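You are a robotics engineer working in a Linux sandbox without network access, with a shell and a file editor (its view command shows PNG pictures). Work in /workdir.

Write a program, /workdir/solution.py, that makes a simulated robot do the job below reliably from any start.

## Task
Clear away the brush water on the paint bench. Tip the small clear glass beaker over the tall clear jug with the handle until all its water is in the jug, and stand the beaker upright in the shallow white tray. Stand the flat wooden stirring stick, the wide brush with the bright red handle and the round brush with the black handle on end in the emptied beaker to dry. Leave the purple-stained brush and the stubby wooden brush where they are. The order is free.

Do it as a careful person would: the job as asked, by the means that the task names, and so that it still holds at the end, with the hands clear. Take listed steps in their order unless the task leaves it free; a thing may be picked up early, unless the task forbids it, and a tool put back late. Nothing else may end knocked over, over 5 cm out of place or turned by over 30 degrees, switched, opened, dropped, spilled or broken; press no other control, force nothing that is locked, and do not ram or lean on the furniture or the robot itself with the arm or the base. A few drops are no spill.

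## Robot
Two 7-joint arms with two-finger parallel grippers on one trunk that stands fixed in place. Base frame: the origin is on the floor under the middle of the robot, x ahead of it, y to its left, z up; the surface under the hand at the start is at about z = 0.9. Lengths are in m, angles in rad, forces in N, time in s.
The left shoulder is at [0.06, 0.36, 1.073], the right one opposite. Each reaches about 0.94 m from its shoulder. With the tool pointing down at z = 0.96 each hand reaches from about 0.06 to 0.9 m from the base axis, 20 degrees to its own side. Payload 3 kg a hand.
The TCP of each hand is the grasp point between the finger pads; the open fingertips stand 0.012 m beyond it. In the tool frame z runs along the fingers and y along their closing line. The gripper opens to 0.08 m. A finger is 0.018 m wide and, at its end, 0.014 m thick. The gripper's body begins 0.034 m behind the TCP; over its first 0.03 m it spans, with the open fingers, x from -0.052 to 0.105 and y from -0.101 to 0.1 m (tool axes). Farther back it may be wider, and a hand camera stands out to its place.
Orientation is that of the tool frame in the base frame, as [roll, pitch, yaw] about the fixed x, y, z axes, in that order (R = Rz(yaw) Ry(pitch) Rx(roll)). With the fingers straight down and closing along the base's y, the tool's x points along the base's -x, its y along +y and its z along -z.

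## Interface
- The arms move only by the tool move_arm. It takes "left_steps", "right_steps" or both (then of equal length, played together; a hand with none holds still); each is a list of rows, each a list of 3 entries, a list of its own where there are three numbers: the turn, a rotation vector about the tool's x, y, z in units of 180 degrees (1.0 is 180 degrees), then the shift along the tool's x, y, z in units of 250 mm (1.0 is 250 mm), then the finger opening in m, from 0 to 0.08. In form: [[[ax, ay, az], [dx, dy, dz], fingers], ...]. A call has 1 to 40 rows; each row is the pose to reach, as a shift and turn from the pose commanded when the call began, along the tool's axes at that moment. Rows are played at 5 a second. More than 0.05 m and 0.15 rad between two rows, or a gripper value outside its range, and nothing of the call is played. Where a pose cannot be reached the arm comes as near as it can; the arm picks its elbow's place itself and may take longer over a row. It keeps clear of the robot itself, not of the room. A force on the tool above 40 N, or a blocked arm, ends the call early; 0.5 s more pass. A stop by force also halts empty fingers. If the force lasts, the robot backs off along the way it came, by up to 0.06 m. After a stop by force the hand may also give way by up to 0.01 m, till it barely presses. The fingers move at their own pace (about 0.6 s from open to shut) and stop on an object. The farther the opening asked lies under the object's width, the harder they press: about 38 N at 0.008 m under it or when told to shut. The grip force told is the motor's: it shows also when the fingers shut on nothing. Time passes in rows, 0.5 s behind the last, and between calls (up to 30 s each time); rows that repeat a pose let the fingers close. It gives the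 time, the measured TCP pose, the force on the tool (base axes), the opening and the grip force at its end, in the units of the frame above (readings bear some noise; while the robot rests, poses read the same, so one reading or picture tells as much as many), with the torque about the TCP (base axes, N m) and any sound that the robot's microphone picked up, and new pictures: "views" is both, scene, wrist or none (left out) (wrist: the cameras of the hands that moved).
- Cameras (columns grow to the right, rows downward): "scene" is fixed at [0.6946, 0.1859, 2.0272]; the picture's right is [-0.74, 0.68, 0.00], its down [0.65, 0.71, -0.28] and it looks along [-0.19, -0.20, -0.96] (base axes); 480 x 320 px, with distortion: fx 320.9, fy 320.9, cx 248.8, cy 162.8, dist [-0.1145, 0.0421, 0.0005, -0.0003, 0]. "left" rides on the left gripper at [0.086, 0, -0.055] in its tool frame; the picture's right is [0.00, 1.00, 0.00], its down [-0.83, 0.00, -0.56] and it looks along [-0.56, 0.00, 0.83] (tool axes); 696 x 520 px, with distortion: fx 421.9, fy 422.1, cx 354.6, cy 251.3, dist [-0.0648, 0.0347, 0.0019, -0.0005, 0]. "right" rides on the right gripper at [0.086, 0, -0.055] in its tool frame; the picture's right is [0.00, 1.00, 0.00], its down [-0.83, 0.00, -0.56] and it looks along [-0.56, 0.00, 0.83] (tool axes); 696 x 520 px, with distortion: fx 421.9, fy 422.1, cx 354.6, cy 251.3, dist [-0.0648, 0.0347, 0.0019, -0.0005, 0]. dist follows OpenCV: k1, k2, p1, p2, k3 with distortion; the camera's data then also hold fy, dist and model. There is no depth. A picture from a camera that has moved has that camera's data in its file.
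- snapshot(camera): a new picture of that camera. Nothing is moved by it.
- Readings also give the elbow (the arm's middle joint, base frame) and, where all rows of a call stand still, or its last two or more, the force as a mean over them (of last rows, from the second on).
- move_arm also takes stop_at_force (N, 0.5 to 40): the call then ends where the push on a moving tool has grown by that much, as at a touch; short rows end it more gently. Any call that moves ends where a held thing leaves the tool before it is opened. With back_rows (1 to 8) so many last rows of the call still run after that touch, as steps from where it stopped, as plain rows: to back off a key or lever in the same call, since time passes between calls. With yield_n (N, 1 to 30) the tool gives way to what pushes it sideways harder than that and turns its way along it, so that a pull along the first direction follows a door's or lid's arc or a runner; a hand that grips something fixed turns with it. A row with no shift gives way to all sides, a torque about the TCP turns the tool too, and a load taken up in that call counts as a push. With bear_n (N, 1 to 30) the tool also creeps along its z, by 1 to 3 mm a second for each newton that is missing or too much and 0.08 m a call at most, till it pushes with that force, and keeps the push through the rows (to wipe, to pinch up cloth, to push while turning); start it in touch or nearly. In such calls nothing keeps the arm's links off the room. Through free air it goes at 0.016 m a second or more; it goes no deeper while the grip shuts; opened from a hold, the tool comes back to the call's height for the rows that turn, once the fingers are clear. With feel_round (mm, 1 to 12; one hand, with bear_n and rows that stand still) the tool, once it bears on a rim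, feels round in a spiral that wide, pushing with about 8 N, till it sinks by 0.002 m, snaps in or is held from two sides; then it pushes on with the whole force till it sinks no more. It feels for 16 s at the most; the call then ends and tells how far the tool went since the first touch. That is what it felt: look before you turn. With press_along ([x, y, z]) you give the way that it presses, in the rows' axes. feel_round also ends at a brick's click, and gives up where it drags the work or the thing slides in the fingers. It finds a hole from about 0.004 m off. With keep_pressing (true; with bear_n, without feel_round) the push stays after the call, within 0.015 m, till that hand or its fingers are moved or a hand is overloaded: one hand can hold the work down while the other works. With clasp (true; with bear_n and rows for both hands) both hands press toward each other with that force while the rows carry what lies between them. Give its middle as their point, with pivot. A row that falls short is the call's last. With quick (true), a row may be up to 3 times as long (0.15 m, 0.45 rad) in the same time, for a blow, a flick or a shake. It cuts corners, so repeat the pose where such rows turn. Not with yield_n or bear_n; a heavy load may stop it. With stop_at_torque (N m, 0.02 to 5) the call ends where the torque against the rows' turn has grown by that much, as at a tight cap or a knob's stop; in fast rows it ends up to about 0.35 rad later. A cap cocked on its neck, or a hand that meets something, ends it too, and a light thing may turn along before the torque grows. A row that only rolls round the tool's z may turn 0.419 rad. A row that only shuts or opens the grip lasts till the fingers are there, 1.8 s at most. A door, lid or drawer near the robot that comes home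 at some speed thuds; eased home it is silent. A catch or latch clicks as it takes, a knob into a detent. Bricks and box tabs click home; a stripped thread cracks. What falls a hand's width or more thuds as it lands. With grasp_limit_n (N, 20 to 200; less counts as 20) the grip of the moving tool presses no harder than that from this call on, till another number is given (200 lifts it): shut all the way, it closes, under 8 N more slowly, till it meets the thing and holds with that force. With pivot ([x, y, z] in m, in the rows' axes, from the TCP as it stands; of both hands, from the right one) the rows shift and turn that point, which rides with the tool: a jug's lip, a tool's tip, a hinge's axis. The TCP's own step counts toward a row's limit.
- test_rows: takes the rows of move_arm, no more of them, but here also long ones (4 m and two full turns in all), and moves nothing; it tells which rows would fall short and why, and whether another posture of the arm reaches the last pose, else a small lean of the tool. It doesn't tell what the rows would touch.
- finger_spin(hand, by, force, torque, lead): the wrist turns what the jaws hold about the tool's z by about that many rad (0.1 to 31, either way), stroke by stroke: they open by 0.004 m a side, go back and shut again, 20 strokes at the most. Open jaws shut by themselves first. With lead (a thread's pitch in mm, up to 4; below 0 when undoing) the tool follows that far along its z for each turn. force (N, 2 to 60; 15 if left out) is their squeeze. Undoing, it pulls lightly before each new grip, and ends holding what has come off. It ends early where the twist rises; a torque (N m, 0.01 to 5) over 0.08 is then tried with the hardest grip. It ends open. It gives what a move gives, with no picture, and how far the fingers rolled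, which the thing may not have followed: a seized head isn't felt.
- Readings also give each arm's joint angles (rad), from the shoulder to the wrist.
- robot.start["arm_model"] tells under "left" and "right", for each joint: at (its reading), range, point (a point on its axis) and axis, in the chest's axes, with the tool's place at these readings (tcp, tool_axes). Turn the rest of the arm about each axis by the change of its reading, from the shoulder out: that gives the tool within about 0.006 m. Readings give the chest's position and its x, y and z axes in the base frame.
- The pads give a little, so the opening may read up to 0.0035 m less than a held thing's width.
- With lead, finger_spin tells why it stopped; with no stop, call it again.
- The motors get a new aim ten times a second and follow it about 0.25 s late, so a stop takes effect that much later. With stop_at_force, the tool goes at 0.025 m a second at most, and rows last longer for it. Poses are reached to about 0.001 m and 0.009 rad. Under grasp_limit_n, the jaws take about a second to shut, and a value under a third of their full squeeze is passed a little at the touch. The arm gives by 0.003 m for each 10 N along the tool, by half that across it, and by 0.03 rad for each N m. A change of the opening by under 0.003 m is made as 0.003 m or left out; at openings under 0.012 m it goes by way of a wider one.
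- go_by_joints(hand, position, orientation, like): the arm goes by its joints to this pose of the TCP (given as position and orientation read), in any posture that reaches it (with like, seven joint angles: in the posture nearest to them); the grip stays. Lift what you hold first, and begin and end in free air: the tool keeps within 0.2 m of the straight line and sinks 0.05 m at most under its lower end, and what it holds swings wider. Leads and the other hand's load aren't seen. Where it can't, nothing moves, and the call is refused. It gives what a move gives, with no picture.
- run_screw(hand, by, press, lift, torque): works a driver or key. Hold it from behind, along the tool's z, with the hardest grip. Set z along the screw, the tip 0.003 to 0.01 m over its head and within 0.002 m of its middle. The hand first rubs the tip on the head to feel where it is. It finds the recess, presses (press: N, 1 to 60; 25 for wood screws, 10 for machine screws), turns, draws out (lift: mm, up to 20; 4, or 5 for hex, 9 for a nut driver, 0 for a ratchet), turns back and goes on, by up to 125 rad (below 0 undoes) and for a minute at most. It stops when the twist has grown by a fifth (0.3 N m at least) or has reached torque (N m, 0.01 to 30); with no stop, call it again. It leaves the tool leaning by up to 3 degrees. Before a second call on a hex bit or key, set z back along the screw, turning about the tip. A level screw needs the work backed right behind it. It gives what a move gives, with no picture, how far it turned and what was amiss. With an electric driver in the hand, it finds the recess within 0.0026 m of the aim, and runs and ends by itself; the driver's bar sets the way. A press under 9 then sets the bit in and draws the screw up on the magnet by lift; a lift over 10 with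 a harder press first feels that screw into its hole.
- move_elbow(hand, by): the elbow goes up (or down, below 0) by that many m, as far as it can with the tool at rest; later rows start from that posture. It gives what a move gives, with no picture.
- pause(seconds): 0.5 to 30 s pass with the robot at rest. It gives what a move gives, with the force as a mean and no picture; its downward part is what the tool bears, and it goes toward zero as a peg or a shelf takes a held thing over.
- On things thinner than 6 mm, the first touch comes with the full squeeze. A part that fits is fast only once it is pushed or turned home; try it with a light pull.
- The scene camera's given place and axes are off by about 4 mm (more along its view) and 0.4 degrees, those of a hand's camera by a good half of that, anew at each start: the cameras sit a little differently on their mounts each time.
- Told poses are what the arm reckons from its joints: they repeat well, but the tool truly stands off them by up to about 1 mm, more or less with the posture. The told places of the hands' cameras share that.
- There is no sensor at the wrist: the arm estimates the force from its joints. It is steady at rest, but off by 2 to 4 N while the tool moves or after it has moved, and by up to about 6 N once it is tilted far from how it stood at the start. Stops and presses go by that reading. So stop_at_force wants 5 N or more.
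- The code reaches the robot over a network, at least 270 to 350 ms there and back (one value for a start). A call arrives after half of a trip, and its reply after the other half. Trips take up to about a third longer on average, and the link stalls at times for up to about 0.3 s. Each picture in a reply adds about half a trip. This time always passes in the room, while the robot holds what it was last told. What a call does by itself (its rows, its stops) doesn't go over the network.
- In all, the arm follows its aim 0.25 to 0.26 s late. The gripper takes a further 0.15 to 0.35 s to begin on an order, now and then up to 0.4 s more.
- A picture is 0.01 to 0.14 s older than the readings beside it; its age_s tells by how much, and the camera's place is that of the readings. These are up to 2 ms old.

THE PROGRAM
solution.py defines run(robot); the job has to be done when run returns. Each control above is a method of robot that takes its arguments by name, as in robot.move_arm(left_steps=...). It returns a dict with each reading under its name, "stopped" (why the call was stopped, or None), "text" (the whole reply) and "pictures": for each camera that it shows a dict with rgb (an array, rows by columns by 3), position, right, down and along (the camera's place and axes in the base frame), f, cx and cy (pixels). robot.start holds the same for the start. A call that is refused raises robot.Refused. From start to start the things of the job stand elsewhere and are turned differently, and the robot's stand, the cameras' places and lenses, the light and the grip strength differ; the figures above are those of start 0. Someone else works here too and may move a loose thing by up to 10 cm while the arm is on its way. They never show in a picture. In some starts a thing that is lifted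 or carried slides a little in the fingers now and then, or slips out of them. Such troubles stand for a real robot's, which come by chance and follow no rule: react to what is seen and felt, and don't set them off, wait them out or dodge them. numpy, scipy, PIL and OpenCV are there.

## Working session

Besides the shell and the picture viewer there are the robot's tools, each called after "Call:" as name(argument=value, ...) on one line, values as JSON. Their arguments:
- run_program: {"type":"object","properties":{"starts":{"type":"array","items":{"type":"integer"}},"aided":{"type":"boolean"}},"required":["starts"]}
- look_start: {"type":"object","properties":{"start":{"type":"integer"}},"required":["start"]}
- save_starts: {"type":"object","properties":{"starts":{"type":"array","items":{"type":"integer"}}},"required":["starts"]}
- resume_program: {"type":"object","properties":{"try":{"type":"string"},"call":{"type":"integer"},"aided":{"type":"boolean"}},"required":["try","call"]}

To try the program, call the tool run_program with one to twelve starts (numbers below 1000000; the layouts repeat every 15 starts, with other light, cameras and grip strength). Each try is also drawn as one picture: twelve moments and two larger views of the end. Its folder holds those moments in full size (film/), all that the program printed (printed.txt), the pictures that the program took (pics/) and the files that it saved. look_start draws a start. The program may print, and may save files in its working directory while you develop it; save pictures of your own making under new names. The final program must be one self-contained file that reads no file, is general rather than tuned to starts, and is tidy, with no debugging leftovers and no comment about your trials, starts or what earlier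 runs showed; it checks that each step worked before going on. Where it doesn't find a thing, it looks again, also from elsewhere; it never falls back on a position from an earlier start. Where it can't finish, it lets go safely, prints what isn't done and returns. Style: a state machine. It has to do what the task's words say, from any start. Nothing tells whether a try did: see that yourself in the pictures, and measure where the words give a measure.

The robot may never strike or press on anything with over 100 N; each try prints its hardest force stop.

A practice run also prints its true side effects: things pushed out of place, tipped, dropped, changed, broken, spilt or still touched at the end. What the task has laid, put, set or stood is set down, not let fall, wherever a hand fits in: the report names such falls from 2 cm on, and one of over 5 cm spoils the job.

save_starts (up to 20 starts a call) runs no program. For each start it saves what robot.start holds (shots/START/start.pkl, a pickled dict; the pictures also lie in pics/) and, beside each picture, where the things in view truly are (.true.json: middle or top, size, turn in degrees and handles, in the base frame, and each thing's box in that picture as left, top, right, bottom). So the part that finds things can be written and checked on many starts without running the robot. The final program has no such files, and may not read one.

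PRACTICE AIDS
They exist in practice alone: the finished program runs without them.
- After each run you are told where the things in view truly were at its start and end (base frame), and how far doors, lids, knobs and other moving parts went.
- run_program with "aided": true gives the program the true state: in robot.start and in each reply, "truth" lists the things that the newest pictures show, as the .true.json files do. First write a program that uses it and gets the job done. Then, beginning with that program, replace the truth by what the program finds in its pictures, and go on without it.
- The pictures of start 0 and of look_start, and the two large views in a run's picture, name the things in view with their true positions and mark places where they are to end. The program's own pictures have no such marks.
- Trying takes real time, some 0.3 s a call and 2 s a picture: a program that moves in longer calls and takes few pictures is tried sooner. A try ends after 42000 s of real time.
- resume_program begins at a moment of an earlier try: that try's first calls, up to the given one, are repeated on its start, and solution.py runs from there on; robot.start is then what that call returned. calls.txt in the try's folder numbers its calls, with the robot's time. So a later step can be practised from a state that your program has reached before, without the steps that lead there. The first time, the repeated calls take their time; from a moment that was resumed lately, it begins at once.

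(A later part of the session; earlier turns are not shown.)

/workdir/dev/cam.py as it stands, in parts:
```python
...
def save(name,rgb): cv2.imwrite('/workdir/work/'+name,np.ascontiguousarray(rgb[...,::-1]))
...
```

Call:
run_program(starts=[1501,1505,1508,1500,1510,1514,1502,1506,1507,1512])

```text
start 1501: the program ran to its end; ended at 383 s after 166 calls; force stops 0; side effects: none; picture: runs/013_start1501/film.png
truly, at the start (base frame, m): glue size beaker middle [0.914, -0.305, 0.945], turned -39.0 degrees; water jug middle [0.769, -0.053, 0.97], turned 42.0 degrees; white paint tray top [0.625, 0.348, 0.903], turned 0.0 degrees; stirring stick middle [0.545, 0.095, 0.902], turned 103.0 degrees; size beaker top [0.914, -0.305, 0.904], turned -39.0 degrees; wide wash brush middle [0.575, -0.104, 0.907], turned 157.0 degrees; big round brush middle [0.584, -0.238, 0.907], turned 24.0 degrees
truly, at the end (base frame, m): glue size beaker middle [0.591, 0.332, 0.949], turned -24.0 degrees; water jug middle [0.769, -0.053, 0.97], turned 42.0 degrees; white paint tray top [0.625, 0.348, 0.903], turned 0.0 degrees; stirring stick middle [0.599, 0.349, 0.975], turned 67.0 degrees; size beaker top [0.591, 0.332, 0.908], turned -24.0 degrees; wide wash brush middle [0.615, 0.341, 1.002], turned 68.0 degrees; big round brush middle [0.584, 0.362, 1.01], turned 71.0 degrees
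truly, parts that move: wax warmer switch turns from -7 (shut) to 7 (open) degrees: -7 at the start, -7 to -7 on the way, -7 at the end; wax warmer dial turns from 0 (shut) to 120 (open) degrees: 0 at the start, 0 to 0 on the way, 0 at the end; stirrer speed dial turns from 0 (shut) to 120 (open) degrees: 0 at the start, 0 to 0 on the way, 0 at the end; tube wringer sled slides from 0 (shut) to 75 (open) mm: 0 at the start, 0 to 0 on the way, 0 at the end; tube wringer roller turns from 0 (shut) to 200 (open) degrees: 0 at the start, 0 to 0 on the way, 0 at the end; tube wringer crank turns from 0 (shut) to 720 (open) degrees: 0 at the start, 0 to 0 on the way, 0 at the end; white paint pump slides from 0 (shut) to 13 (open) mm: -0 at the start, -0 to -0 on the way, -0 at the end; yellow paint pump slides from 0 (shut) to 13 (open) mm: -0 at the start, -0 to -0 on the way, -0 at the end
PLACE_BEAKER: there is no clear way to the tray
PLACE_BEAKER: there is no clear way to the tray
PLACE_BEAKER: there is no clear way to the tray
TAKE_BEAKER: the beaker is not where it was
The job is done.

start 1505: the program ran to its end; ended at 320 s after 142 calls; force stops 0; side effects: none; picture: runs/013_start1505/film.png
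truly, at the start (base frame, m): glue size beaker middle [0.68, -0.235, 0.945], turned -97.0 degrees; water jug middle [0.749, 0.02, 0.97], turned 96.0 degrees; white paint tray top [0.556, 0.17, 0.903], turned 171.0 degrees; stirring stick middle [0.521, 0.026, 0.902], turned 178.0 degrees; size beaker top [0.68, -0.235, 0.904], turned -97.0 degrees; wide wash brush middle [0.518, -0.232, 0.907], turned -40.0 degrees; big round brush middle [0.537, -0.31, 0.907], turned -180.0 degrees; paint tray middle [0.556, 0.17, 0.912], turned 171.0 degrees
truly, at the end (base frame, m): glue size beaker middle [0.558, 0.171, 0.949], turned -34.0 degrees; water jug middle [0.749, 0.02, 0.97], turned 96.0 degrees; stirring stick middle [0.564, 0.192, 0.978], turned 46.0 degrees; size beaker top [0.558, 0.171, 0.908], turned -34.0 degrees; wide wash brush middle [0.582, 0.184, 1.002], turned 53.0 degrees; big round brush middle [0.587, 0.162, 1.009], turned 15.0 degrees
truly, parts that move: wax warmer switch turns from -7 (shut) to 7 (open) degrees: -7 at the start, -7 to -7 on the way, -7 at the end; wax warmer dial turns from 0 (shut) to 120 (open) degrees: 0 at the start, 0 to 0 on the way, 0 at the end; stirrer speed dial turns from 0 (shut) to 120 (open) degrees: 0 at the start, 0 to 0 on the way, 0 at the end; tube wringer sled slides from 0 (shut) to 75 (open) mm: 0 at the start, 0 to 0 on the way, 0 at the end; tube wringer crank turns from 0 (shut) to 720 (open) degrees: 0 at the start, 0 to 0 on the way, 0 at the end; tube wringer roller turns from 0 (shut) to 200 (open) degrees: 0 at the start, 0 to 0 on the way, 0 at the end
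TAKE_ROD: the left hand did not get there: stopped in row 6 (left hand): the held thing left the tool; the commanded pose is now the measured one
The job is done.

start 1508: the program ran to its end; ended at 276 s after 121 calls; force stops 0; side effects: none; picture: runs/013_start1508/film.png
truly, at the start (base frame, m): glue size beaker middle [0.714, -0.325, 0.945], turned -9.0 degrees; water jug middle [0.743, -0.109, 0.97], turned 93.0 degrees; white paint tray top [0.557, 0.18, 0.903], turned 115.0 degrees; stirring stick middle [0.52, -0.086, 0.902], turned 24.0 degrees; size beaker top [0.714, -0.325, 0.904], turned -9.0 degrees; wide wash brush middle [0.53, -0.14, 0.907], turned 180.0 degrees; big round brush middle [0.537, -0.2, 0.907], turned 180.0 degrees; paint tray middle [0.557, 0.18, 0.912], turned 115.0 degrees
truly, at the end (base frame, m): glue size beaker middle [0.551, 0.171, 0.949], turned -41.0 degrees; water jug middle [0.743, -0.109, 0.97], turned 93.0 degrees; white paint tray top [0.557, 0.18, 0.903], turned 115.0 degrees; stirring stick middle [0.57, 0.194, 0.984], turned 48.0 degrees; size beaker top [0.551, 0.171, 0.908], turned -41.0 degrees; wide wash brush middle [0.551, 0.199, 1.0], turned 71.0 degrees; big round brush middle [0.556, 0.185, 1.009], turned 74.0 degrees
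truly, parts that move: wax warmer switch turns from -7 (shut) to 7 (open) degrees: -7 at the start, -7 to -7 on the way, -7 at the end; wax warmer dial turns from 0 (shut) to 120 (open) degrees: 0 at the start, 0 to 0 on the way, 0 at the end; stirrer speed dial turns from 0 (shut) to 120 (open) degrees: 0 at the start, 0 to 0 on the way, 0 at the end; tube wringer sled slides from 0 (shut) to 75 (open) mm: 0 at the start, 0 to 0 on the way, 0 at the end; tube wringer crank turns from 0 (shut) to 720 (open) degrees: 0 at the start, 0 to 0 on the way, 0 at the end; tube wringer roller turns from 0 (shut) to 200 (open) degrees: 0 at the start, 0 to 0 on the way, 0 at the end
The job is done.

start 1500: the program ran to its end; ended at 275 s after 121 calls; force stops 0; side effects: none; picture: runs/013_start1500/film.png
truly, at the start (base frame, m): glue size beaker middle [0.705, -0.27, 0.945], turned 8.0 degrees; water jug middle [0.742, -0.091, 0.97], turned 90.0 degrees; white paint tray top [0.57, 0.251, 0.903], turned -177.0 degrees; stirring stick middle [0.563, -0.005, 0.902], turned 139.0 degrees; size beaker top [0.705, -0.27, 0.904], turned 8.0 degrees; wide wash brush middle [0.58, -0.118, 0.907], turned 166.0 degrees; big round brush middle [0.508, -0.331, 0.907], turned 77.0 degrees; nearly spent green tube middle [0.612, -0.4, 0.908], turned -90.0 degrees; nearly spent red tube middle [0.612, -0.46, 0.908], turned -90.0 degrees
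truly, at the end (base frame, m): glue size beaker middle [0.581, 0.253, 0.949], turned -27.0 degrees; water jug middle [0.742, -0.091, 0.97], turned 90.0 degrees; white paint tray top [0.57, 0.251, 0.903], turned -177.0 degrees; stirring stick middle [0.597, 0.276, 0.983], turned 60.0 degrees; size beaker top [0.581, 0.253, 0.908], turned -27.0 degrees; wide wash brush middle [0.603, 0.267, 0.999], turned 63.0 degrees; big round brush middle [0.575, 0.284, 1.006], turned 79.0 degrees
truly, parts that move: wax warmer switch turns from -7 (shut) to 7 (open) degrees: -7 at the start, -7 to -7 on the way, -7 at the end; white paint pump slides from 0 (shut) to 13 (open) mm: -0 at the start, -0 to -0 on the way, -0 at the end; wax warmer dial turns from 0 (shut) to 120 (open) degrees: 0 at the start, 0 to 0 on the way, 0 at the end; stirrer speed dial turns from 0 (shut) to 120 (open) degrees: 0 at the start, 0 to 0 on the way, 0 at the end; tube wringer sled slides from 0 (shut) to 75 (open) mm: 0 at the start, 0 to 0 on the way, 0 at the end; tube wringer crank turns from 0 (shut) to 720 (open) degrees: 0 at the start, 0 to 0 on the way, 0 at the end; tube wringer roller turns from 0 (shut) to 200 (open) degrees: 0 at the start, 0 to 0 on the way, 0 at the end; yellow paint pump slides from 0 (shut) to 13 (open) mm: -0 at the start, -0 to -0 on the way, -0 at the end
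The job is done.

start 1510: the program ran to its end; ended at 340 s after 155 calls; force stops 0; side effects: none; picture: runs/013_start1510/film.png
truly, at the start (base frame, m): glue size beaker middle [0.786, -0.233, 0.945], turned 104.0 degrees; water jug middle [0.721, -0.035, 0.97], turned -101.0 degrees; white paint tray top [0.559, 0.298, 0.903], turned 58.0 degrees; stirring stick middle [0.496, -0.017, 0.902], turned 101.0 degrees; size beaker top [0.786, -0.233, 0.904], turned 104.0 degrees; wide wash brush middle [0.562, -0.097, 0.907], turned 86.0 degrees; big round brush middle [0.5, -0.36, 0.907], turned 70.0 degrees; nearly spent red tube middle [0.612, -0.36, 0.908], turned -90.0 degrees; clogged stencil brush middle [0.68, -0.56, 0.97], turned 180.0 degrees; nearly spent green tube middle [0.612, -0.3, 0.908], turned -90.0 degrees; paint-stained brush middle [0.61, -0.531, 0.907], turned -179.0 degrees; tube wringer sled middle [0.819, -0.34, 0.945], slid to 0.0 (shut 0.0, open 0.075)
truly, at the end (base frame, m): glue size beaker middle [0.549, 0.272, 0.949], turned 136.0 degrees; water jug middle [0.721, -0.035, 0.97], turned -101.0 degrees; white paint tray top [0.559, 0.298, 0.903], turned 58.0 degrees; stirring stick middle [0.568, 0.293, 0.983], turned 44.0 degrees; size beaker top [0.549, 0.272, 0.908], turned 136.0 degrees; wide wash brush middle [0.548, 0.3, 0.996], turned 76.0 degrees; big round brush middle [0.574, 0.287, 1.009], turned 61.0 degrees; small canvas middle [0.58, 0.61, 0.909], turned -90.0 degrees
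truly, parts that move: tube wringer sled slides from 0 (shut) to 75 (open) mm: 0 at the start, 0 to 0 on the way, 0 at the end; wax warmer switch turns from -7 (shut) to 7 (open) degrees: -7 at the start, -7 to -7 on the way, -7 at the end; wax warmer dial turns from 0 (shut) to 120 (open) degrees: 0 at the start, 0 to 0 on the way, 0 at the end; stirrer speed dial turns from 0 (shut) to 120 (open) degrees: 0 at the start, 0 to 0 on the way, 0 at the end; tube wringer crank turns from 0 (shut) to 720 (open) degrees: 0 at the start, 0 to 0 on the way, 0 at the end; tube wringer roller turns from 0 (shut) to 200 (open) degrees: 0 at the start, 0 to 0 on the way, 0 at the end
TAKE_ROD: the left hand did not get there: stopped in row 7 (left hand): the held thing left the tool; the commanded pose is now the measured one
TAKE_ROD: the stick is not under the hand
The job is done.

start 1514: the program ran to its end; ended at 349 s after 153 calls; force stops 0; side effects: none; picture: runs/013_start1514/film.png
truly, at the start (base frame, m): glue size beaker middle [0.667, -0.128, 0.945], turned -66.0 degrees; water jug middle [0.684, 0.045, 0.97], turned 175.0 degrees; white paint tray top [0.569, 0.287, 0.903], turned -81.0 degrees; stirring stick middle [0.529, 0.094, 0.902], turned -56.0 degrees; size beaker top [0.667, -0.128, 0.904], turned -66.0 degrees; wide wash brush middle [0.526, -0.044, 0.907], turned -164.0 degrees; big round brush middle [0.572, -0.476, 0.907], turned 177.0 degrees; nearly spent green tube middle [0.612, -0.3, 0.908], turned -90.0 degrees; nearly spent red tube middle [0.612, -0.36, 0.908], turned -90.0 degrees
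truly, at the end (base frame, m): glue size beaker middle [0.57, 0.254, 0.949], turned -60.0 degrees; water jug middle [0.684, 0.045, 0.97], turned 175.0 degrees; white paint tray top [0.569, 0.287, 0.903], turned -81.0 degrees; stirring stick middle [0.589, 0.264, 0.977], turned 26.0 degrees; size beaker top [0.57, 0.254, 0.908], turned -60.0 degrees; wide wash brush middle [0.578, 0.278, 1.002], turned 26.0 degrees; big round brush middle [0.601, 0.248, 1.01], turned 23.0 degrees
truly, parts that move: wax warmer switch turns from -7 (shut) to 7 (open) degrees: -7 at the start, -7 to -7 on the way, -7 at the end; wax warmer dial turns from 0 (shut) to 120 (open) degrees: 0 at the start, 0 to 0 on the way, 0 at the end; tube wringer sled slides from 0 (shut) to 75 (open) mm: 0 at the start, 0 to 0 on the way, 0 at the end; stirrer speed dial turns from 0 (shut) to 120 (open) degrees: 0 at the start, 0 to 0 on the way, 0 at the end; tube wringer crank turns from 0 (shut) to 720 (open) degrees: 0 at the start, 0 to 0 on the way, 0 at the end; tube wringer roller turns from 0 (shut) to 200 (open) degrees: 0 at the start, 0 to 0 on the way, 0 at the end; white paint pump slides from 0 (shut) to 13 (open) mm: -0 at the start, -0 to -0 on the way, -0 at the end; brush washer crank turns from 0 (shut) to 360 (open) degrees: 0 at the start, 0 to 0 on the way, 0 at the end
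TAKE_ROD: the wide is not under the hand
The job is done.

start 1502: the program ran to its end; ended at 295 s after 130 calls; force stops 0; side effects: none; picture: runs/013_start1502/film.png
truly, at the start (base frame, m): glue size beaker middle [0.779, -0.213, 0.945], turned 100.0 degrees; water jug middle [0.719, 0.052, 0.97], turned 59.0 degrees; white paint tray top [0.572, 0.331, 0.903], turned -112.0 degrees; stirring stick middle [0.519, 0.062, 0.902], turned -18.0 degrees; size beaker top [0.779, -0.213, 0.904], turned 100.0 degrees; wide wash brush middle [0.532, -0.05, 0.907], turned 151.0 degrees; big round brush middle [0.533, -0.239, 0.907], turned -176.0 degrees
truly, at the end (base frame, m): glue size beaker middle [0.555, 0.307, 0.949], turned 110.0 degrees; water jug middle [0.719, 0.052, 0.97], turned 59.0 degrees; white paint tray top [0.572, 0.331, 0.903], turned -112.0 degrees; stirring stick middle [0.565, 0.33, 0.98], turned -114.0 degrees; size beaker top [0.555, 0.307, 0.908], turned 110.0 degrees; wide wash brush middle [0.559, 0.33, 0.996], turned 71.0 degrees; big round brush middle [0.556, 0.277, 1.01], turned -121.0 degrees; small canvas middle [0.58, 0.61, 0.909], turned -90.0 degrees
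truly, parts that move: wax warmer switch turns from -7 (shut) to 7 (open) degrees: -7 at the start, -7 to -7 on the way, -7 at the end; wax warmer dial turns from 0 (shut) to 120 (open) degrees: 0 at the start, 0 to 0 on the way, 0 at the end; tube wringer sled slides from 0 (shut) to 75 (open) mm: 0 at the start, 0 to 0 on the way, 0 at the end; stirrer speed dial turns from 0 (shut) to 120 (open) degrees: 0 at the start, 0 to 0 on the way, 0 at the end; tube wringer crank turns from 0 (shut) to 720 (open) degrees: 0 at the start, 0 to 0 on the way, 0 at the end; tube wringer roller turns from 0 (shut) to 200 (open) degrees: 0 at the start, 0 to 0 on the way, 0 at the end; white paint pump slides from 0 (shut) to 13 (open) mm: -0 at the start, -0 to -0 on the way, -0 at the end
The job is done.

start 1506: the program ran to its end; ended at 395 s after 194 calls; force stops 0; side effects: none; picture: runs/013_start1506/film.png
truly, at the start (base frame, m): glue size beaker middle [0.813, -0.302, 0.945], turned -170.0 degrees; water jug middle [0.685, -0.116, 0.97], turned -102.0 degrees; white paint tray top [0.623, 0.234, 0.903], turned -80.0 degrees; stirring stick middle [0.562, -0.045, 0.902], turned -122.0 degrees; size beaker top [0.813, -0.302, 0.904], turned -170.0 degrees; wide wash brush middle [0.579, -0.289, 0.907], turned 32.0 degrees; big round brush middle [0.611, -0.574, 0.907], turned 180.0 degrees
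truly, at the end (base frame, m): glue size beaker middle [0.628, 0.201, 0.949], turned 174.0 degrees; water jug middle [0.685, -0.116, 0.97], turned -102.0 degrees; white paint tray top [0.623, 0.234, 0.903], turned -80.0 degrees; stirring stick middle [0.645, 0.221, 0.982], turned 57.0 degrees; size beaker top [0.628, 0.201, 0.908], turned 174.0 degrees; wide wash brush middle [0.628, 0.227, 1.002], turned 52.0 degrees; big round brush middle [0.628, 0.21, 1.012], turned 61.0 degrees
truly, parts that move: wax warmer switch turns from -7 (shut) to 7 (open) degrees: -7 at the start, -7 to -7 on the way, -7 at the end; wax warmer dial turns from 0 (shut) to 120 (open) degrees: 0 at the start, 0 to 0 on the way, 0 at the end; stirrer speed dial turns from 0 (shut) to 120 (open) degrees: 0 at the start, 0 to 0 on the way, 0 at the end; tube wringer sled slides from 0 (shut) to 75 (open) mm: 0 at the start, 0 to 0 on the way, 0 at the end; tube wringer roller turns from 0 (shut) to 200 (open) degrees: 0 at the start, 0 to 0 on the way, 0 at the end; tube wringer crank turns from 0 (shut) to 720 (open) degrees: 0 at the start, 0 to 0 on the way, 0 at the end; palettes drawer slides from 0 (shut) to 331 (open) mm: 0 at the start, 0 to 0 on the way, 0 at the end; white paint pump slides from 0 (shut) to 13 (open) mm: -0 at the start, -0 to -0 on the way, -0 at the end
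STAND_ROD: the right hand did not get there: stopped (right hand): the held thing left the tool; the commanded pose is now the measured one
TAKE_ROD: the right hand did not get there: stopped in row 6 (right hand): the held thing left the tool; the commanded pose is now the measured one
TAKE_ROD: the right hand did not get there: stopped in row 6 (right hand): the held thing left the tool; the commanded pose is now the measured one
The job is done.

start 1507: the program ran to its end; ended at 313 s after 152 calls; force stops 0; side effects: none; picture: runs/013_start1507/film.png
truly, at the start (base frame, m): glue size beaker middle [0.757, -0.26, 0.945], turned 163.0 degrees; water jug middle [0.725, -0.09, 0.97], turned -2.0 degrees; white paint tray top [0.549, 0.28, 0.903], turned -120.0 degrees; stirring stick middle [0.534, -0.014, 0.902], turned -49.0 degrees; size beaker top [0.757, -0.26, 0.904], turned 163.0 degrees; wide wash brush middle [0.568, -0.21, 0.907], turned -76.0 degrees; big round brush middle [0.503, -0.442, 0.907], turned -64.0 degrees; nearly spent green tube middle [0.612, -0.4, 0.908], turned -90.0 degrees
truly, at the end (base frame, m): glue size beaker middle [0.548, 0.273, 0.949], turned 159.0 degrees; water jug middle [0.725, -0.09, 0.97], turned -2.0 degrees; white paint tray top [0.549, 0.28, 0.903], turned -120.0 degrees; stirring stick middle [0.553, 0.297, 0.978], turned -123.0 degrees; wide wash brush middle [0.571, 0.292, 1.001], turned 71.0 degrees; big round brush middle [0.563, 0.282, 1.01], turned 57.0 degrees
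truly, parts that move: wax warmer switch turns from -7 (shut) to 7 (open) degrees: -7 at the start, -7 to -7 on the way, -7 at the end; white paint pump slides from 0 (shut) to 13 (open) mm: -0 at the start, -0 to -0 on the way, -0 at the end; wax warmer dial turns from 0 (shut) to 120 (open) degrees: 0 at the start, 0 to 0 on the way, 0 at the end; stirrer speed dial turns from 0 (shut) to 120 (open) degrees: 0 at the start, 0 to 0 on the way, 0 at the end; tube wringer sled slides from 0 (shut) to 75 (open) mm: 0 at the start, 0 to 0 on the way, 0 at the end; tube wringer crank turns from 0 (shut) to 720 (open) degrees: 0 at the start, 0 to 0 on the way, 0 at the end; tube wringer roller turns from 0 (shut) to 200 (open) degrees: 0 at the start, 0 to 0 on the way, 0 at the end; brush washer crank turns from 0 (shut) to 360 (open) degrees: 0 at the start, 0 to 0 on the way, 0 at the end
TAKE_BEAKER: the beaker is not under the hand
TAKE_ROD: the round is not under the hand
The job is done.

start 1512: the program ran to its end; ended at 283 s after 124 calls; force stops 0; side effects: none; picture: runs/013_start1512/film.png
truly, at the start (base frame, m): glue size beaker middle [0.518, -0.284, 0.945], turned -99.0 degrees; water jug middle [0.628, -0.052, 0.97], turned 4.0 degrees; white paint tray top [0.56, 0.152, 0.903], turned -4.0 degrees; stirring stick middle [0.52, 0.039, 0.902], turned 178.0 degrees; size beaker top [0.518, -0.284, 0.904], turned -99.0 degrees; wide wash brush middle [0.499, -0.106, 0.907], turned -106.0 degrees; big round brush middle [0.537, -0.36, 0.907], turned -180.0 degrees
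truly, at the end (base frame, m): glue size beaker middle [0.576, 0.161, 0.949], turned -16.0 degrees; water jug middle [0.628, -0.052, 0.97], turned 4.0 degrees; white paint tray top [0.56, 0.152, 0.903], turned -4.0 degrees; stirring stick middle [0.572, 0.19, 0.985], turned 54.0 degrees; size beaker top [0.576, 0.161, 0.908], turned -16.0 degrees; wide wash brush middle [0.596, 0.162, 1.003], turned -9.0 degrees; big round brush middle [0.57, 0.13, 1.002], turned -101.0 degrees
truly, parts that move: wax warmer switch turns from -7 (shut) to 7 (open) degrees: -7 at the start, -7 to -7 on the way, -7 at the end; wax warmer dial turns from 0 (shut) to 120 (open) degrees: 0 at the start, 0 to 0 on the way, 0 at the end; stirrer speed dial turns from 0 (shut) to 120 (open) degrees: 0 at the start, 0 to 0 on the way, 0 at the end; tube wringer sled slides from 0 (shut) to 75 (open) mm: 0 at the start, 0 to 0 on the way, 0 at the end; tube wringer crank turns from 0 (shut) to 720 (open) degrees: 0 at the start, 0 to 0 on the way, 0 at the end; tube wringer roller turns from 0 (shut) to 200 (open) degrees: 0 at the start, 0 to 0 on the way, 0 at the end; white paint pump slides from 0 (shut) to 13 (open) mm: -0 at the start, -0 to -0 on the way, -0 at the end
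The job is done.
```

```bash
cd /workdir; md5sum solution.py; ls runs | tail -15; ls runs/013_start1501 runs/013_start1501/film; ls runs/013_start1501/pics | tail -8
```

```text
93d37c8e185f138bd568cd275d9dd3f0  solution.py
012_start53
012_start54
012_start56
012_start57
012_start58
013_start1500
013_start1501
013_start1502
013_start1505
013_start1506
013_start1507
013_start1508
013_start1510
013_start1512
013_start1514
runs/013_start1501:
calls.txt
film
film.png
pics
printed.txt
solution.py

runs/013_start1501/film:
00_0s.png
01_20s.png
02_51s.png
03_69s.png
04_92s.png
05_117s.png
06_153s.png
07_184s.png
08_231s.png
09_274s.png
10_343s.png
11_383s.png
190_right.json
190_right.png
191_left.json
191_left.png
198_right.json
198_right.png
199_left.json
199_left.png
```

View /workdir/runs/013_start1501/film.png

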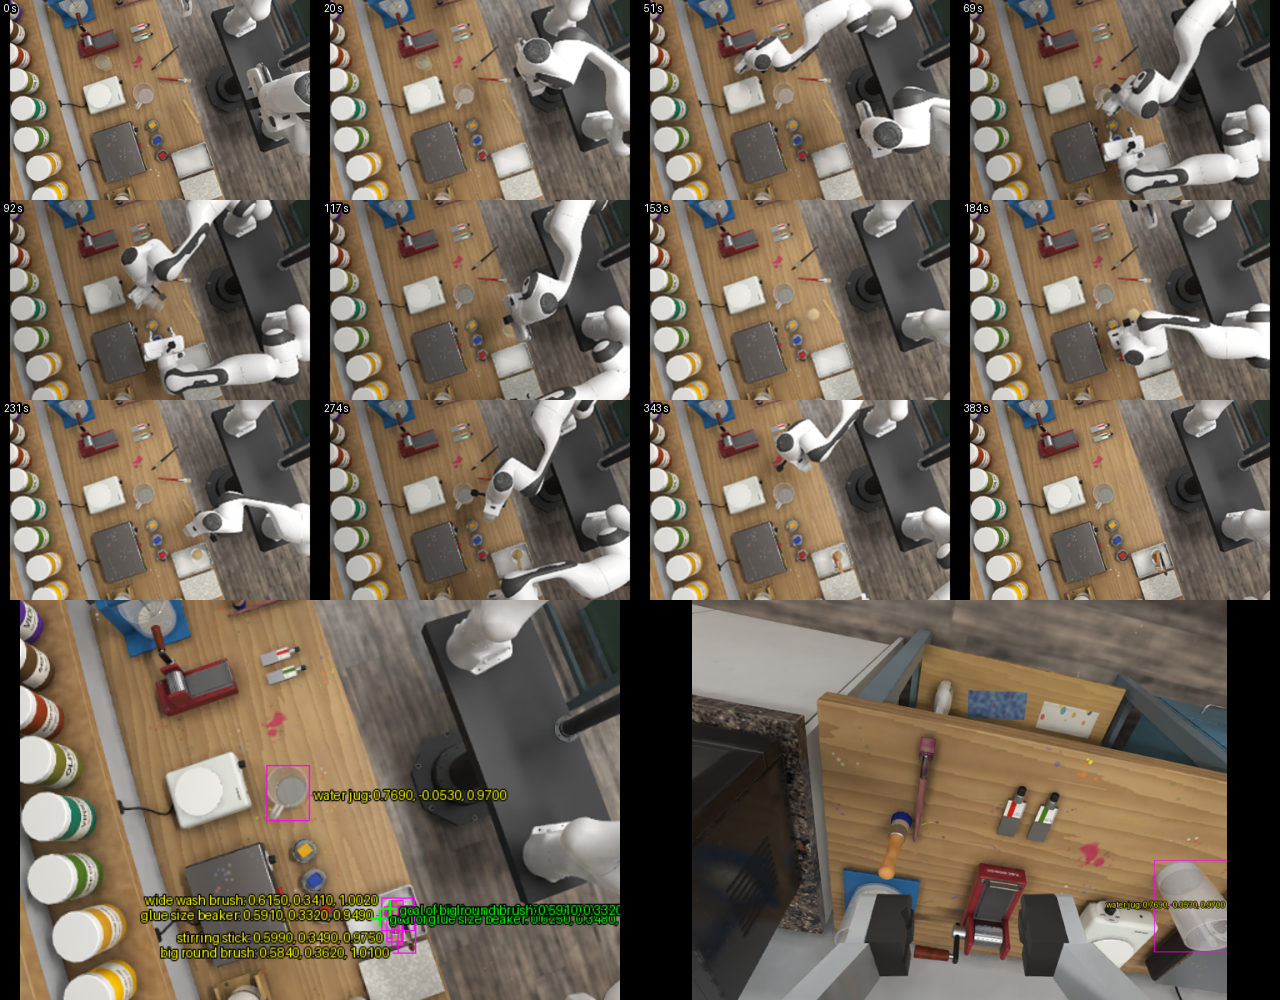

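```bash
cd /workdir; cat runs/013_start1501/printed.txt; for s in 1500 1502 1505; do echo == $s; ls runs/013_start$s/pics/*.png | wc -l; ls runs/013_start$s/pics/*.png | tail -5; done
python3 - <<'E'
from PIL import Image, ImageDraw
import glob
ss=[1500,1501,1502,1505,1506,1507,1508,1510,1512,1514]
im=Image.open(sorted(glob.glob('runs/013_start1500/film/*.png'))[-1]); print(im.size)
W,H=480,320
sheet=Image.new('RGB',(W*3,H*4))
for i,s in enumerate(ss):
    im=Image.open(sorted(glob.glob(f'runs/013_start{s}/film/*.png'))[-1]).convert('RGB').resize((W,H))
    ImageDraw.Draw(im).text((4,4),str(s),fill=(255,255,0))
    sheet.paste(im,((i%3)*W,(i//3)*H))
sheet.save('work/end013.png')
E
```

```text
PLACE_BEAKER: there is no clear way to the tray
PLACE_BEAKER: there is no clear way to the tray
PLACE_BEAKER: there is no clear way to the tray
TAKE_BEAKER: the beaker is not where it was
The job is done.
== 1500
43
runs/013_start1500/pics/130_right.png
runs/013_start1500/pics/140_right.png
runs/013_start1500/pics/141_left.png
runs/013_start1500/pics/147_right.png
runs/013_start1500/pics/148_left.png
== 1502
45
runs/013_start1502/pics/145_right.png
runs/013_start1502/pics/151_right.png
runs/013_start1502/pics/152_left.png
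runs/013_start1502/pics/157_right.png
runs/013_start1502/pics/158_left.png
== 1505
48
runs/013_start1505/pics/151_left.png
runs/013_start1505/pics/162_left.png
runs/013_start1505/pics/163_right.png
runs/013_start1505/pics/169_right.png
runs/013_start1505/pics/170_left.png
(640, 400)
```

View /workdir/work/end013.png

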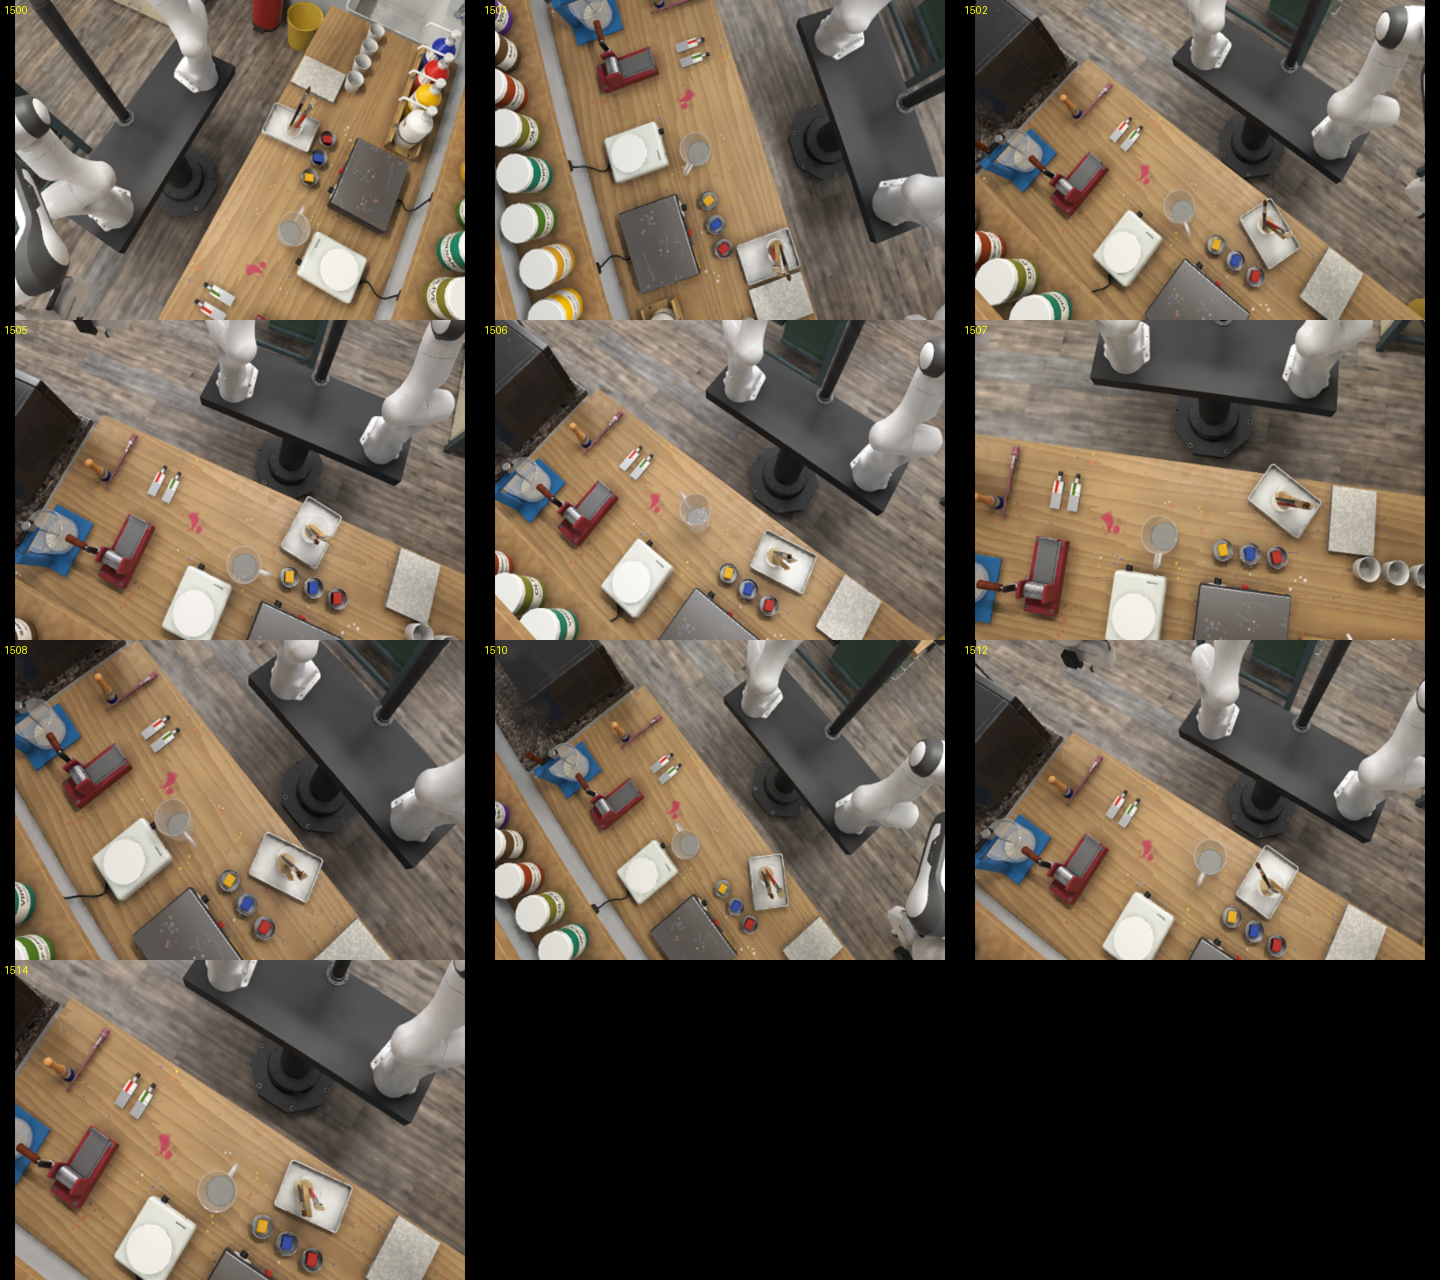

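```bash
cd /workdir; cat runs/013_start1500/calls.txt | cut -c1-150 | grep -n -i -E "snapshot|views" | tail -50; cat runs/013_start1500/pics/148_left.json
```

```text
2:2 3.4 s snapshot
4:4 6.5 s snapshot
6:6 9.2 s snapshot
8:8 11.5 s snapshot
10:10 13.8 s snapshot
12:12 16.3 s snapshot
14:14 19.2 s snapshot
16:16 21.3 s snapshot
18:18 24.5 s snapshot
20:20 26.9 s snapshot
23:23 43.2 s snapshot
25:25 45.7 s snapshot
32:32 65.5 s snapshot
33:33 66.0 s snapshot
35:35 69.8 s snapshot
36:36 70.4 s snapshot
40:40 84.2 s snapshot
41:41 84.8 s snapshot
47:47 107.0 s snapshot
48:48 107.6 s snapshot
52:52 117.2 s snapshot
53:53 117.8 s snapshot
59:59 134.4 s snapshot
61:61 136.9 s snapshot
69:69 155.3 s snapshot
70:70 155.9 s snapshot
75:75 172.2 s snapshot
76:76 172.8 s snapshot
78:78 180.2 s snapshot
80:80 182.9 s snapshot
92:92 207.6 s snapshot
93:93 208.2 s snapshot
98:98 223.8 s snapshot
99:99 224.4 s snapshot
101:101 230.9 s snapshot
103:103 233.6 s snapshot
112:112 251.6 s snapshot
113:113 252.2 s snapshot
118:118 267.1 s snapshot
119:119 267.7 s snapshot
{"position": [0.3816, 0.3159, 1.239], "right": [-0.6854, 0.2462, -0.6853], "down": [0.3383, 0.941, -0.0004], "along": [0.6448, -0.2321, -0.7282], "f": 421.9, "cx": 354.6, "cy": 251.3, "fy": 422.1, "dist": [-0.0648, 0.0347, 0.0019, -0.0005, 0], "model": "radial", "age_s": 0.026}
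```

Call:
run_program(starts=[1503,1504,1509,1511,1513])

```text
start 1503: the program ran to its end; ended at 266 s after 122 calls; force stops 0; side effects: none; picture: runs/014_start1503/film.png
truly, at the start (base frame, m): glue size beaker middle [0.875, -0.3, 0.945], turned 61.0 degrees; water jug middle [0.717, -0.13, 0.97], turned 48.0 degrees; white paint tray top [0.55, 0.24, 0.903], turned 68.0 degrees; stirring stick middle [0.519, -0.028, 0.902], turned -173.0 degrees; size beaker top [0.875, -0.3, 0.904], turned 61.0 degrees; wide wash brush middle [0.521, -0.179, 0.907], turned -82.0 degrees; big round brush middle [0.537, -0.36, 0.907], turned 180.0 degrees
truly, at the end (base frame, m): glue size beaker middle [0.551, 0.236, 0.949], turned 87.0 degrees; water jug middle [0.717, -0.13, 0.97], turned 48.0 degrees; white paint tray top [0.55, 0.24, 0.903], turned 68.0 degrees; stirring stick middle [0.568, 0.249, 0.977], turned -118.0 degrees; size beaker top [0.551, 0.236, 0.908], turned 87.0 degrees; wide wash brush middle [0.556, 0.264, 1.001], turned 48.0 degrees; big round brush middle [0.549, 0.252, 1.011], turned 64.0 degrees
truly, parts that move: wax warmer switch turns from -7 (shut) to 7 (open) degrees: -7 at the start, -7 to -7 on the way, -7 at the end; white paint pump slides from 0 (shut) to 13 (open) mm: -0 at the start, -0 to -0 on the way, -0 at the end; wax warmer dial turns from 0 (shut) to 120 (open) degrees: 0 at the start, 0 to 0 on the way, 0 at the end; stirrer speed dial turns from 0 (shut) to 120 (open) degrees: 0 at the start, 0 to 0 on the way, 0 at the end; tube wringer sled slides from 0 (shut) to 75 (open) mm: 0 at the start, 0 to 0 on the way, 0 at the end; tube wringer crank turns from 0 (shut) to 720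 (open) degrees: 0 at the start, 0 to 0 on the way, 0 at the end; tube wringer roller turns from 0 (shut) to 200 (open) degrees: 0 at the start, 0 to 0 on the way, 0 at the end
The job is done.

start 1504: the program ran to its end; ended at 361 s after 161 calls; force stops 0; side effects: none; picture: runs/014_start1504/film.png
truly, at the start (base frame, m): glue size beaker middle [0.551, -0.211, 0.945], turned 82.0 degrees; water jug middle [0.736, -0.185, 0.97], turned 0.0 degrees; white paint tray top [0.612, 0.178, 0.903], turned -108.0 degrees; stirring stick middle [0.57, -0.03, 0.902], turned 6.0 degrees; size beaker top [0.551, -0.211, 0.904], turned 82.0 degrees; wide wash brush middle [0.581, -0.152, 0.907], turned 9.0 degrees; big round brush middle [0.552, -0.422, 0.907], turned -113.0 degrees
truly, at the end (base frame, m): glue size beaker middle [0.606, 0.173, 0.949], turned 16.0 degrees; water jug middle [0.736, -0.185, 0.97], turned 0.0 degrees; stirring stick middle [0.621, 0.189, 0.977], turned -114.0 degrees; size beaker top [0.606, 0.173, 0.908], turned 16.0 degrees; wide wash brush middle [0.598, 0.197, 1.003], turned 66.0 degrees; big round brush middle [0.623, 0.147, 1.007], turned -31.0 degrees
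truly, parts that move: wax warmer switch turns from -7 (shut) to 7 (open) degrees: -7 at the start, -7 to -7 on the way, -7 at the end; wax warmer dial turns from 0 (shut) to 120 (open) degrees: 0 at the start, 0 to 0 on the way, 0 at the end; stirrer speed dial turns from 0 (shut) to 120 (open) degrees: 0 at the start, 0 to 0 on the way, 0 at the end; tube wringer sled slides from 0 (shut) to 75 (open) mm: 0 at the start, 0 to 0 on the way, 0 at the end; tube wringer roller turns from 0 (shut) to 200 (open) degrees: 0 at the start, 0 to 0 on the way, 0 at the end; tube wringer crank turns from 0 (shut) to 720 (open) degrees: 0 at the start, 0 to 0 on the way, 0 at the end; white paint pump slides from 0 (shut) to 13 (open) mm: -0 at the start, -0 to -0 on the way, -0 at the end
TAKE_ROD: the stick is not under the hand
The job is done.

start 1509: the program ran to its end; ended at 284 s after 122 calls; force stops 0; side effects: none; picture: runs/014_start1509/film.png
truly, at the start (base frame, m): glue size beaker middle [0.575, -0.214, 0.945], turned -70.0 degrees; water jug middle [0.727, -0.131, 0.97], turned 72.0 degrees; white paint tray top [0.583, 0.297, 0.903], turned -79.0 degrees; stirring stick middle [0.522, 0.072, 0.902], turned -174.0 degrees; size beaker top [0.575, -0.214, 0.904], turned -70.0 degrees; wide wash brush middle [0.529, -0.002, 0.907], turned 156.0 degrees; big round brush middle [0.537, -0.31, 0.907], turned 180.0 degrees
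truly, at the end (base frame, m): glue size beaker middle [0.583, 0.263, 0.949], turned -156.0 degrees; water jug middle [0.727, -0.131, 0.97], turned 72.0 degrees; white paint tray top [0.583, 0.297, 0.903], turned -79.0 degrees; stirring stick middle [0.585, 0.285, 0.978], turned -122.0 degrees; size beaker top [0.583, 0.263, 0.908], turned -156.0 degrees; wide wash brush middle [0.604, 0.28, 1.001], turned 60.0 degrees; big round brush middle [0.594, 0.271, 1.01], turned 59.0 degrees; small canvas middle [0.58, 0.56, 0.909], turned -90.0 degrees
truly, parts that move: wax warmer switch turns from -7 (shut) to 7 (open) degrees: -7 at the start, -7 to -7 on the way, -7 at the end; wax warmer dial turns from 0 (shut) to 120 (open) degrees: 0 at the start, 0 to 0 on the way, 0 at the end; stirrer speed dial turns from 0 (shut) to 120 (open) degrees: 0 at the start, 0 to 0 on the way, 0 at the end; tube wringer sled slides from 0 (shut) to 75 (open) mm: 0 at the start, 0 to 0 on the way, 0 at the end; tube wringer crank turns from 0 (shut) to 720 (open) degrees: 0 at the start, 0 to 0 on the way, 0 at the end; tube wringer roller turns from 0 (shut) to 200 (open) degrees: 0 at the start, 0 to 0 on the way, 0 at the end
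The job is done.

start 1511: the program ran to its end; ended at 275 s after 120 calls; force stops 0; side effects: none; picture: runs/014_start1511/film.png
truly, at the start (base frame, m): glue size beaker middle [0.856, -0.273, 0.945], turned 109.0 degrees; water jug middle [0.71, -0.036, 0.97], turned 64.0 degrees; white paint tray top [0.57, 0.222, 0.903], turned -87.0 degrees; stirring stick middle [0.519, 0.036, 0.902], turned 175.0 degrees; size beaker top [0.856, -0.273, 0.904], turned 109.0 degrees; wide wash brush middle [0.525, -0.153, 0.907], turned 155.0 degrees; big round brush middle [0.536, -0.264, 0.907], turned 1.0 degrees
truly, at the end (base frame, m): glue size beaker middle [0.565, 0.223, 0.949], turned 164.0 degrees; water jug middle [0.71, -0.036, 0.97], turned 64.0 degrees; white paint tray top [0.57, 0.222, 0.903], turned -87.0 degrees; stirring stick middle [0.583, 0.236, 0.977], turned 57.0 degrees; size beaker top [0.565, 0.223, 0.908], turned 164.0 degrees; wide wash brush middle [0.569, 0.249, 1.003], turned 38.0 degrees; big round brush middle [0.584, 0.2, 1.006], turned -31.0 degrees
truly, parts that move: wax warmer switch turns from -7 (shut) to 7 (open) degrees: -7 at the start, -7 to -7 on the way, -7 at the end; wax warmer dial turns from 0 (shut) to 120 (open) degrees: 0 at the start, 0 to 0 on the way, 0 at the end; white paint pump slides from 0 (shut) to 13 (open) mm: -0 at the start, -0 to -0 on the way, -0 at the end; stirrer speed dial turns from 0 (shut) to 120 (open) degrees: 0 at the start, 0 to 0 on the way, 0 at the end; tube wringer sled slides from 0 (shut) to 75 (open) mm: 0 at the start, 0 to 0 on the way, 0 at the end; tube wringer crank turns from 0 (shut) to 720 (open) degrees: 0 at the start, 0 to 0 on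 the way, 0 at the end; tube wringer roller turns from 0 (shut) to 200 (open) degrees: 0 at the start, 0 to 0 on the way, 0 at the end
The job is done.

start 1513: the program ran to its end; ended at 287 s after 128 calls; force stops 0; side effects: none; picture: runs/014_start1513/film.png
truly, at the start (base frame, m): glue size beaker middle [0.631, -0.265, 0.945], turned 54.0 degrees; water jug middle [0.66, 0.02, 0.97], turned 90.0 degrees; white paint tray top [0.531, 0.279, 0.903], turned -86.0 degrees; stirring stick middle [0.522, 0.097, 0.902], turned 36.0 degrees; size beaker top [0.631, -0.265, 0.904], turned 54.0 degrees; wide wash brush middle [0.524, -0.134, 0.907], turned -30.0 degrees; big round brush middle [0.49, -0.302, 0.907], turned 104.0 degrees
truly, at the end (base frame, m): glue size beaker middle [0.535, 0.272, 0.949], turned 3.0 degrees; water jug middle [0.66, 0.02, 0.97], turned 90.0 degrees; stirring stick middle [0.537, 0.292, 0.977], turned -114.0 degrees; size beaker top [0.535, 0.272, 0.908], turned 3.0 degrees; wide wash brush middle [0.555, 0.291, 1.002], turned 76.0 degrees; big round brush middle [0.546, 0.281, 1.011], turned 73.0 degrees; small canvas middle [0.58, 0.56, 0.909], turned -90.0 degrees
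truly, parts that move: wax warmer switch turns from -7 (shut) to 7 (open) degrees: -7 at the start, -7 to -7 on the way, -7 at the end; wax warmer dial turns from 0 (shut) to 120 (open) degrees: 0 at the start, 0 to 0 on the way, 0 at the end; stirrer speed dial turns from 0 (shut) to 120 (open) degrees: 0 at the start, 0 to 0 on the way, 0 at the end; tube wringer sled slides from 0 (shut) to 75 (open) mm: 0 at the start, 0 to 0 on the way, 0 at the end; tube wringer crank turns from 0 (shut) to 720 (open) degrees: 0 at the start, 0 to 0 on the way, 0 at the end; tube wringer roller turns from 0 (shut) to 200 (open) degrees: 0 at the start, 0 to 0 on the way, 0 at the end; palettes drawer slides from 0 (shut) to 331 (open) mm: 0 at the start, 0 to 0 on the way, 0 at the end
The job is done.
```

```bash
cd /workdir; python3 - <<'E'
from PIL import Image, ImageDraw
import glob, json, numpy as np
ends={1503:(.551,.236),1504:(.606,.173),1509:(.583,.263),1511:(.565,.223),1513:(.535,.272)}
dirs=sorted(glob.glob('runs/013_start*'))+sorted(glob.glob('runs/014_start*'))
W,H=348,260
sheet=Image.new('RGB',(W*4,H*4))
for i,d in enumerate(dirs):
    fs=sorted(glob.glob(d+'/pics/*_left.png'))
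    im=Image.open(fs[-1]).convert('RGB').crop((130,60,580,396)).resize((W,H))
    ImageDraw.Draw(im).text((4,4),d[-4:],fill=(255,0,0))
    sheet.paste(im,((i%4)*W,(i//4)*H))
sheet.save('work/close014.png')
W,H=480,300
sheet=Image.new('RGB',(W*3,H*2))
for i,d in enumerate(dirs[10:]):
    im=Image.open(sorted(glob.glob(d+'/film/*.png'))[-1]).convert('RGB').resize((W,H))
    ImageDraw.Draw(im).text((4,4),d[-4:],fill=(255,255,0))
    sheet.paste(im,((i%3)*W,(i//3)*H))
sheet.save('work/end014.png')
E
for d in runs/013_start* runs/014_start*; do echo "== $d"; cat $d/printed.txt; cmp $d/solution.py solution.py; done
```

```text
== runs/013_start1500
The job is done.
== runs/013_start1501
PLACE_BEAKER: there is no clear way to the tray
PLACE_BEAKER: there is no clear way to the tray
PLACE_BEAKER: there is no clear way to the tray
TAKE_BEAKER: the beaker is not where it was
The job is done.
== runs/013_start1502
The job is done.
== runs/013_start1505
TAKE_ROD: the left hand did not get there: stopped in row 6 (left hand): the held thing left the tool; the commanded pose is now the measured one
The job is done.
== runs/013_start1506
STAND_ROD: the right hand did not get there: stopped (right hand): the held thing left the tool; the commanded pose is now the measured one
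TAKE_ROD: the right hand did not get there: stopped in row 6 (right hand): the held thing left the tool; the commanded pose is now the measured one
TAKE_ROD: the right hand did not get there: stopped in row 6 (right hand): the held thing left the tool; the commanded pose is now the measured one
The job is done.
== runs/013_start1507
TAKE_BEAKER: the beaker is not under the hand
TAKE_ROD: the round is not under the hand
The job is done.
== runs/013_start1508
The job is done.
== runs/013_start1510
TAKE_ROD: the left hand did not get there: stopped in row 7 (left hand): the held thing left the tool; the commanded pose is now the measured one
TAKE_ROD: the stick is not under the hand
The job is done.
== runs/013_start1512
The job is done.
== runs/013_start1514
TAKE_ROD: the wide is not under the hand
The job is done.
== runs/014_start1503
The job is done.
== runs/014_start1504
TAKE_ROD: the stick is not under the hand
The job is done.
== runs/014_start1509
The job is done.
== runs/014_start1511
The job is done.
== runs/014_start1513
The job is done.
```

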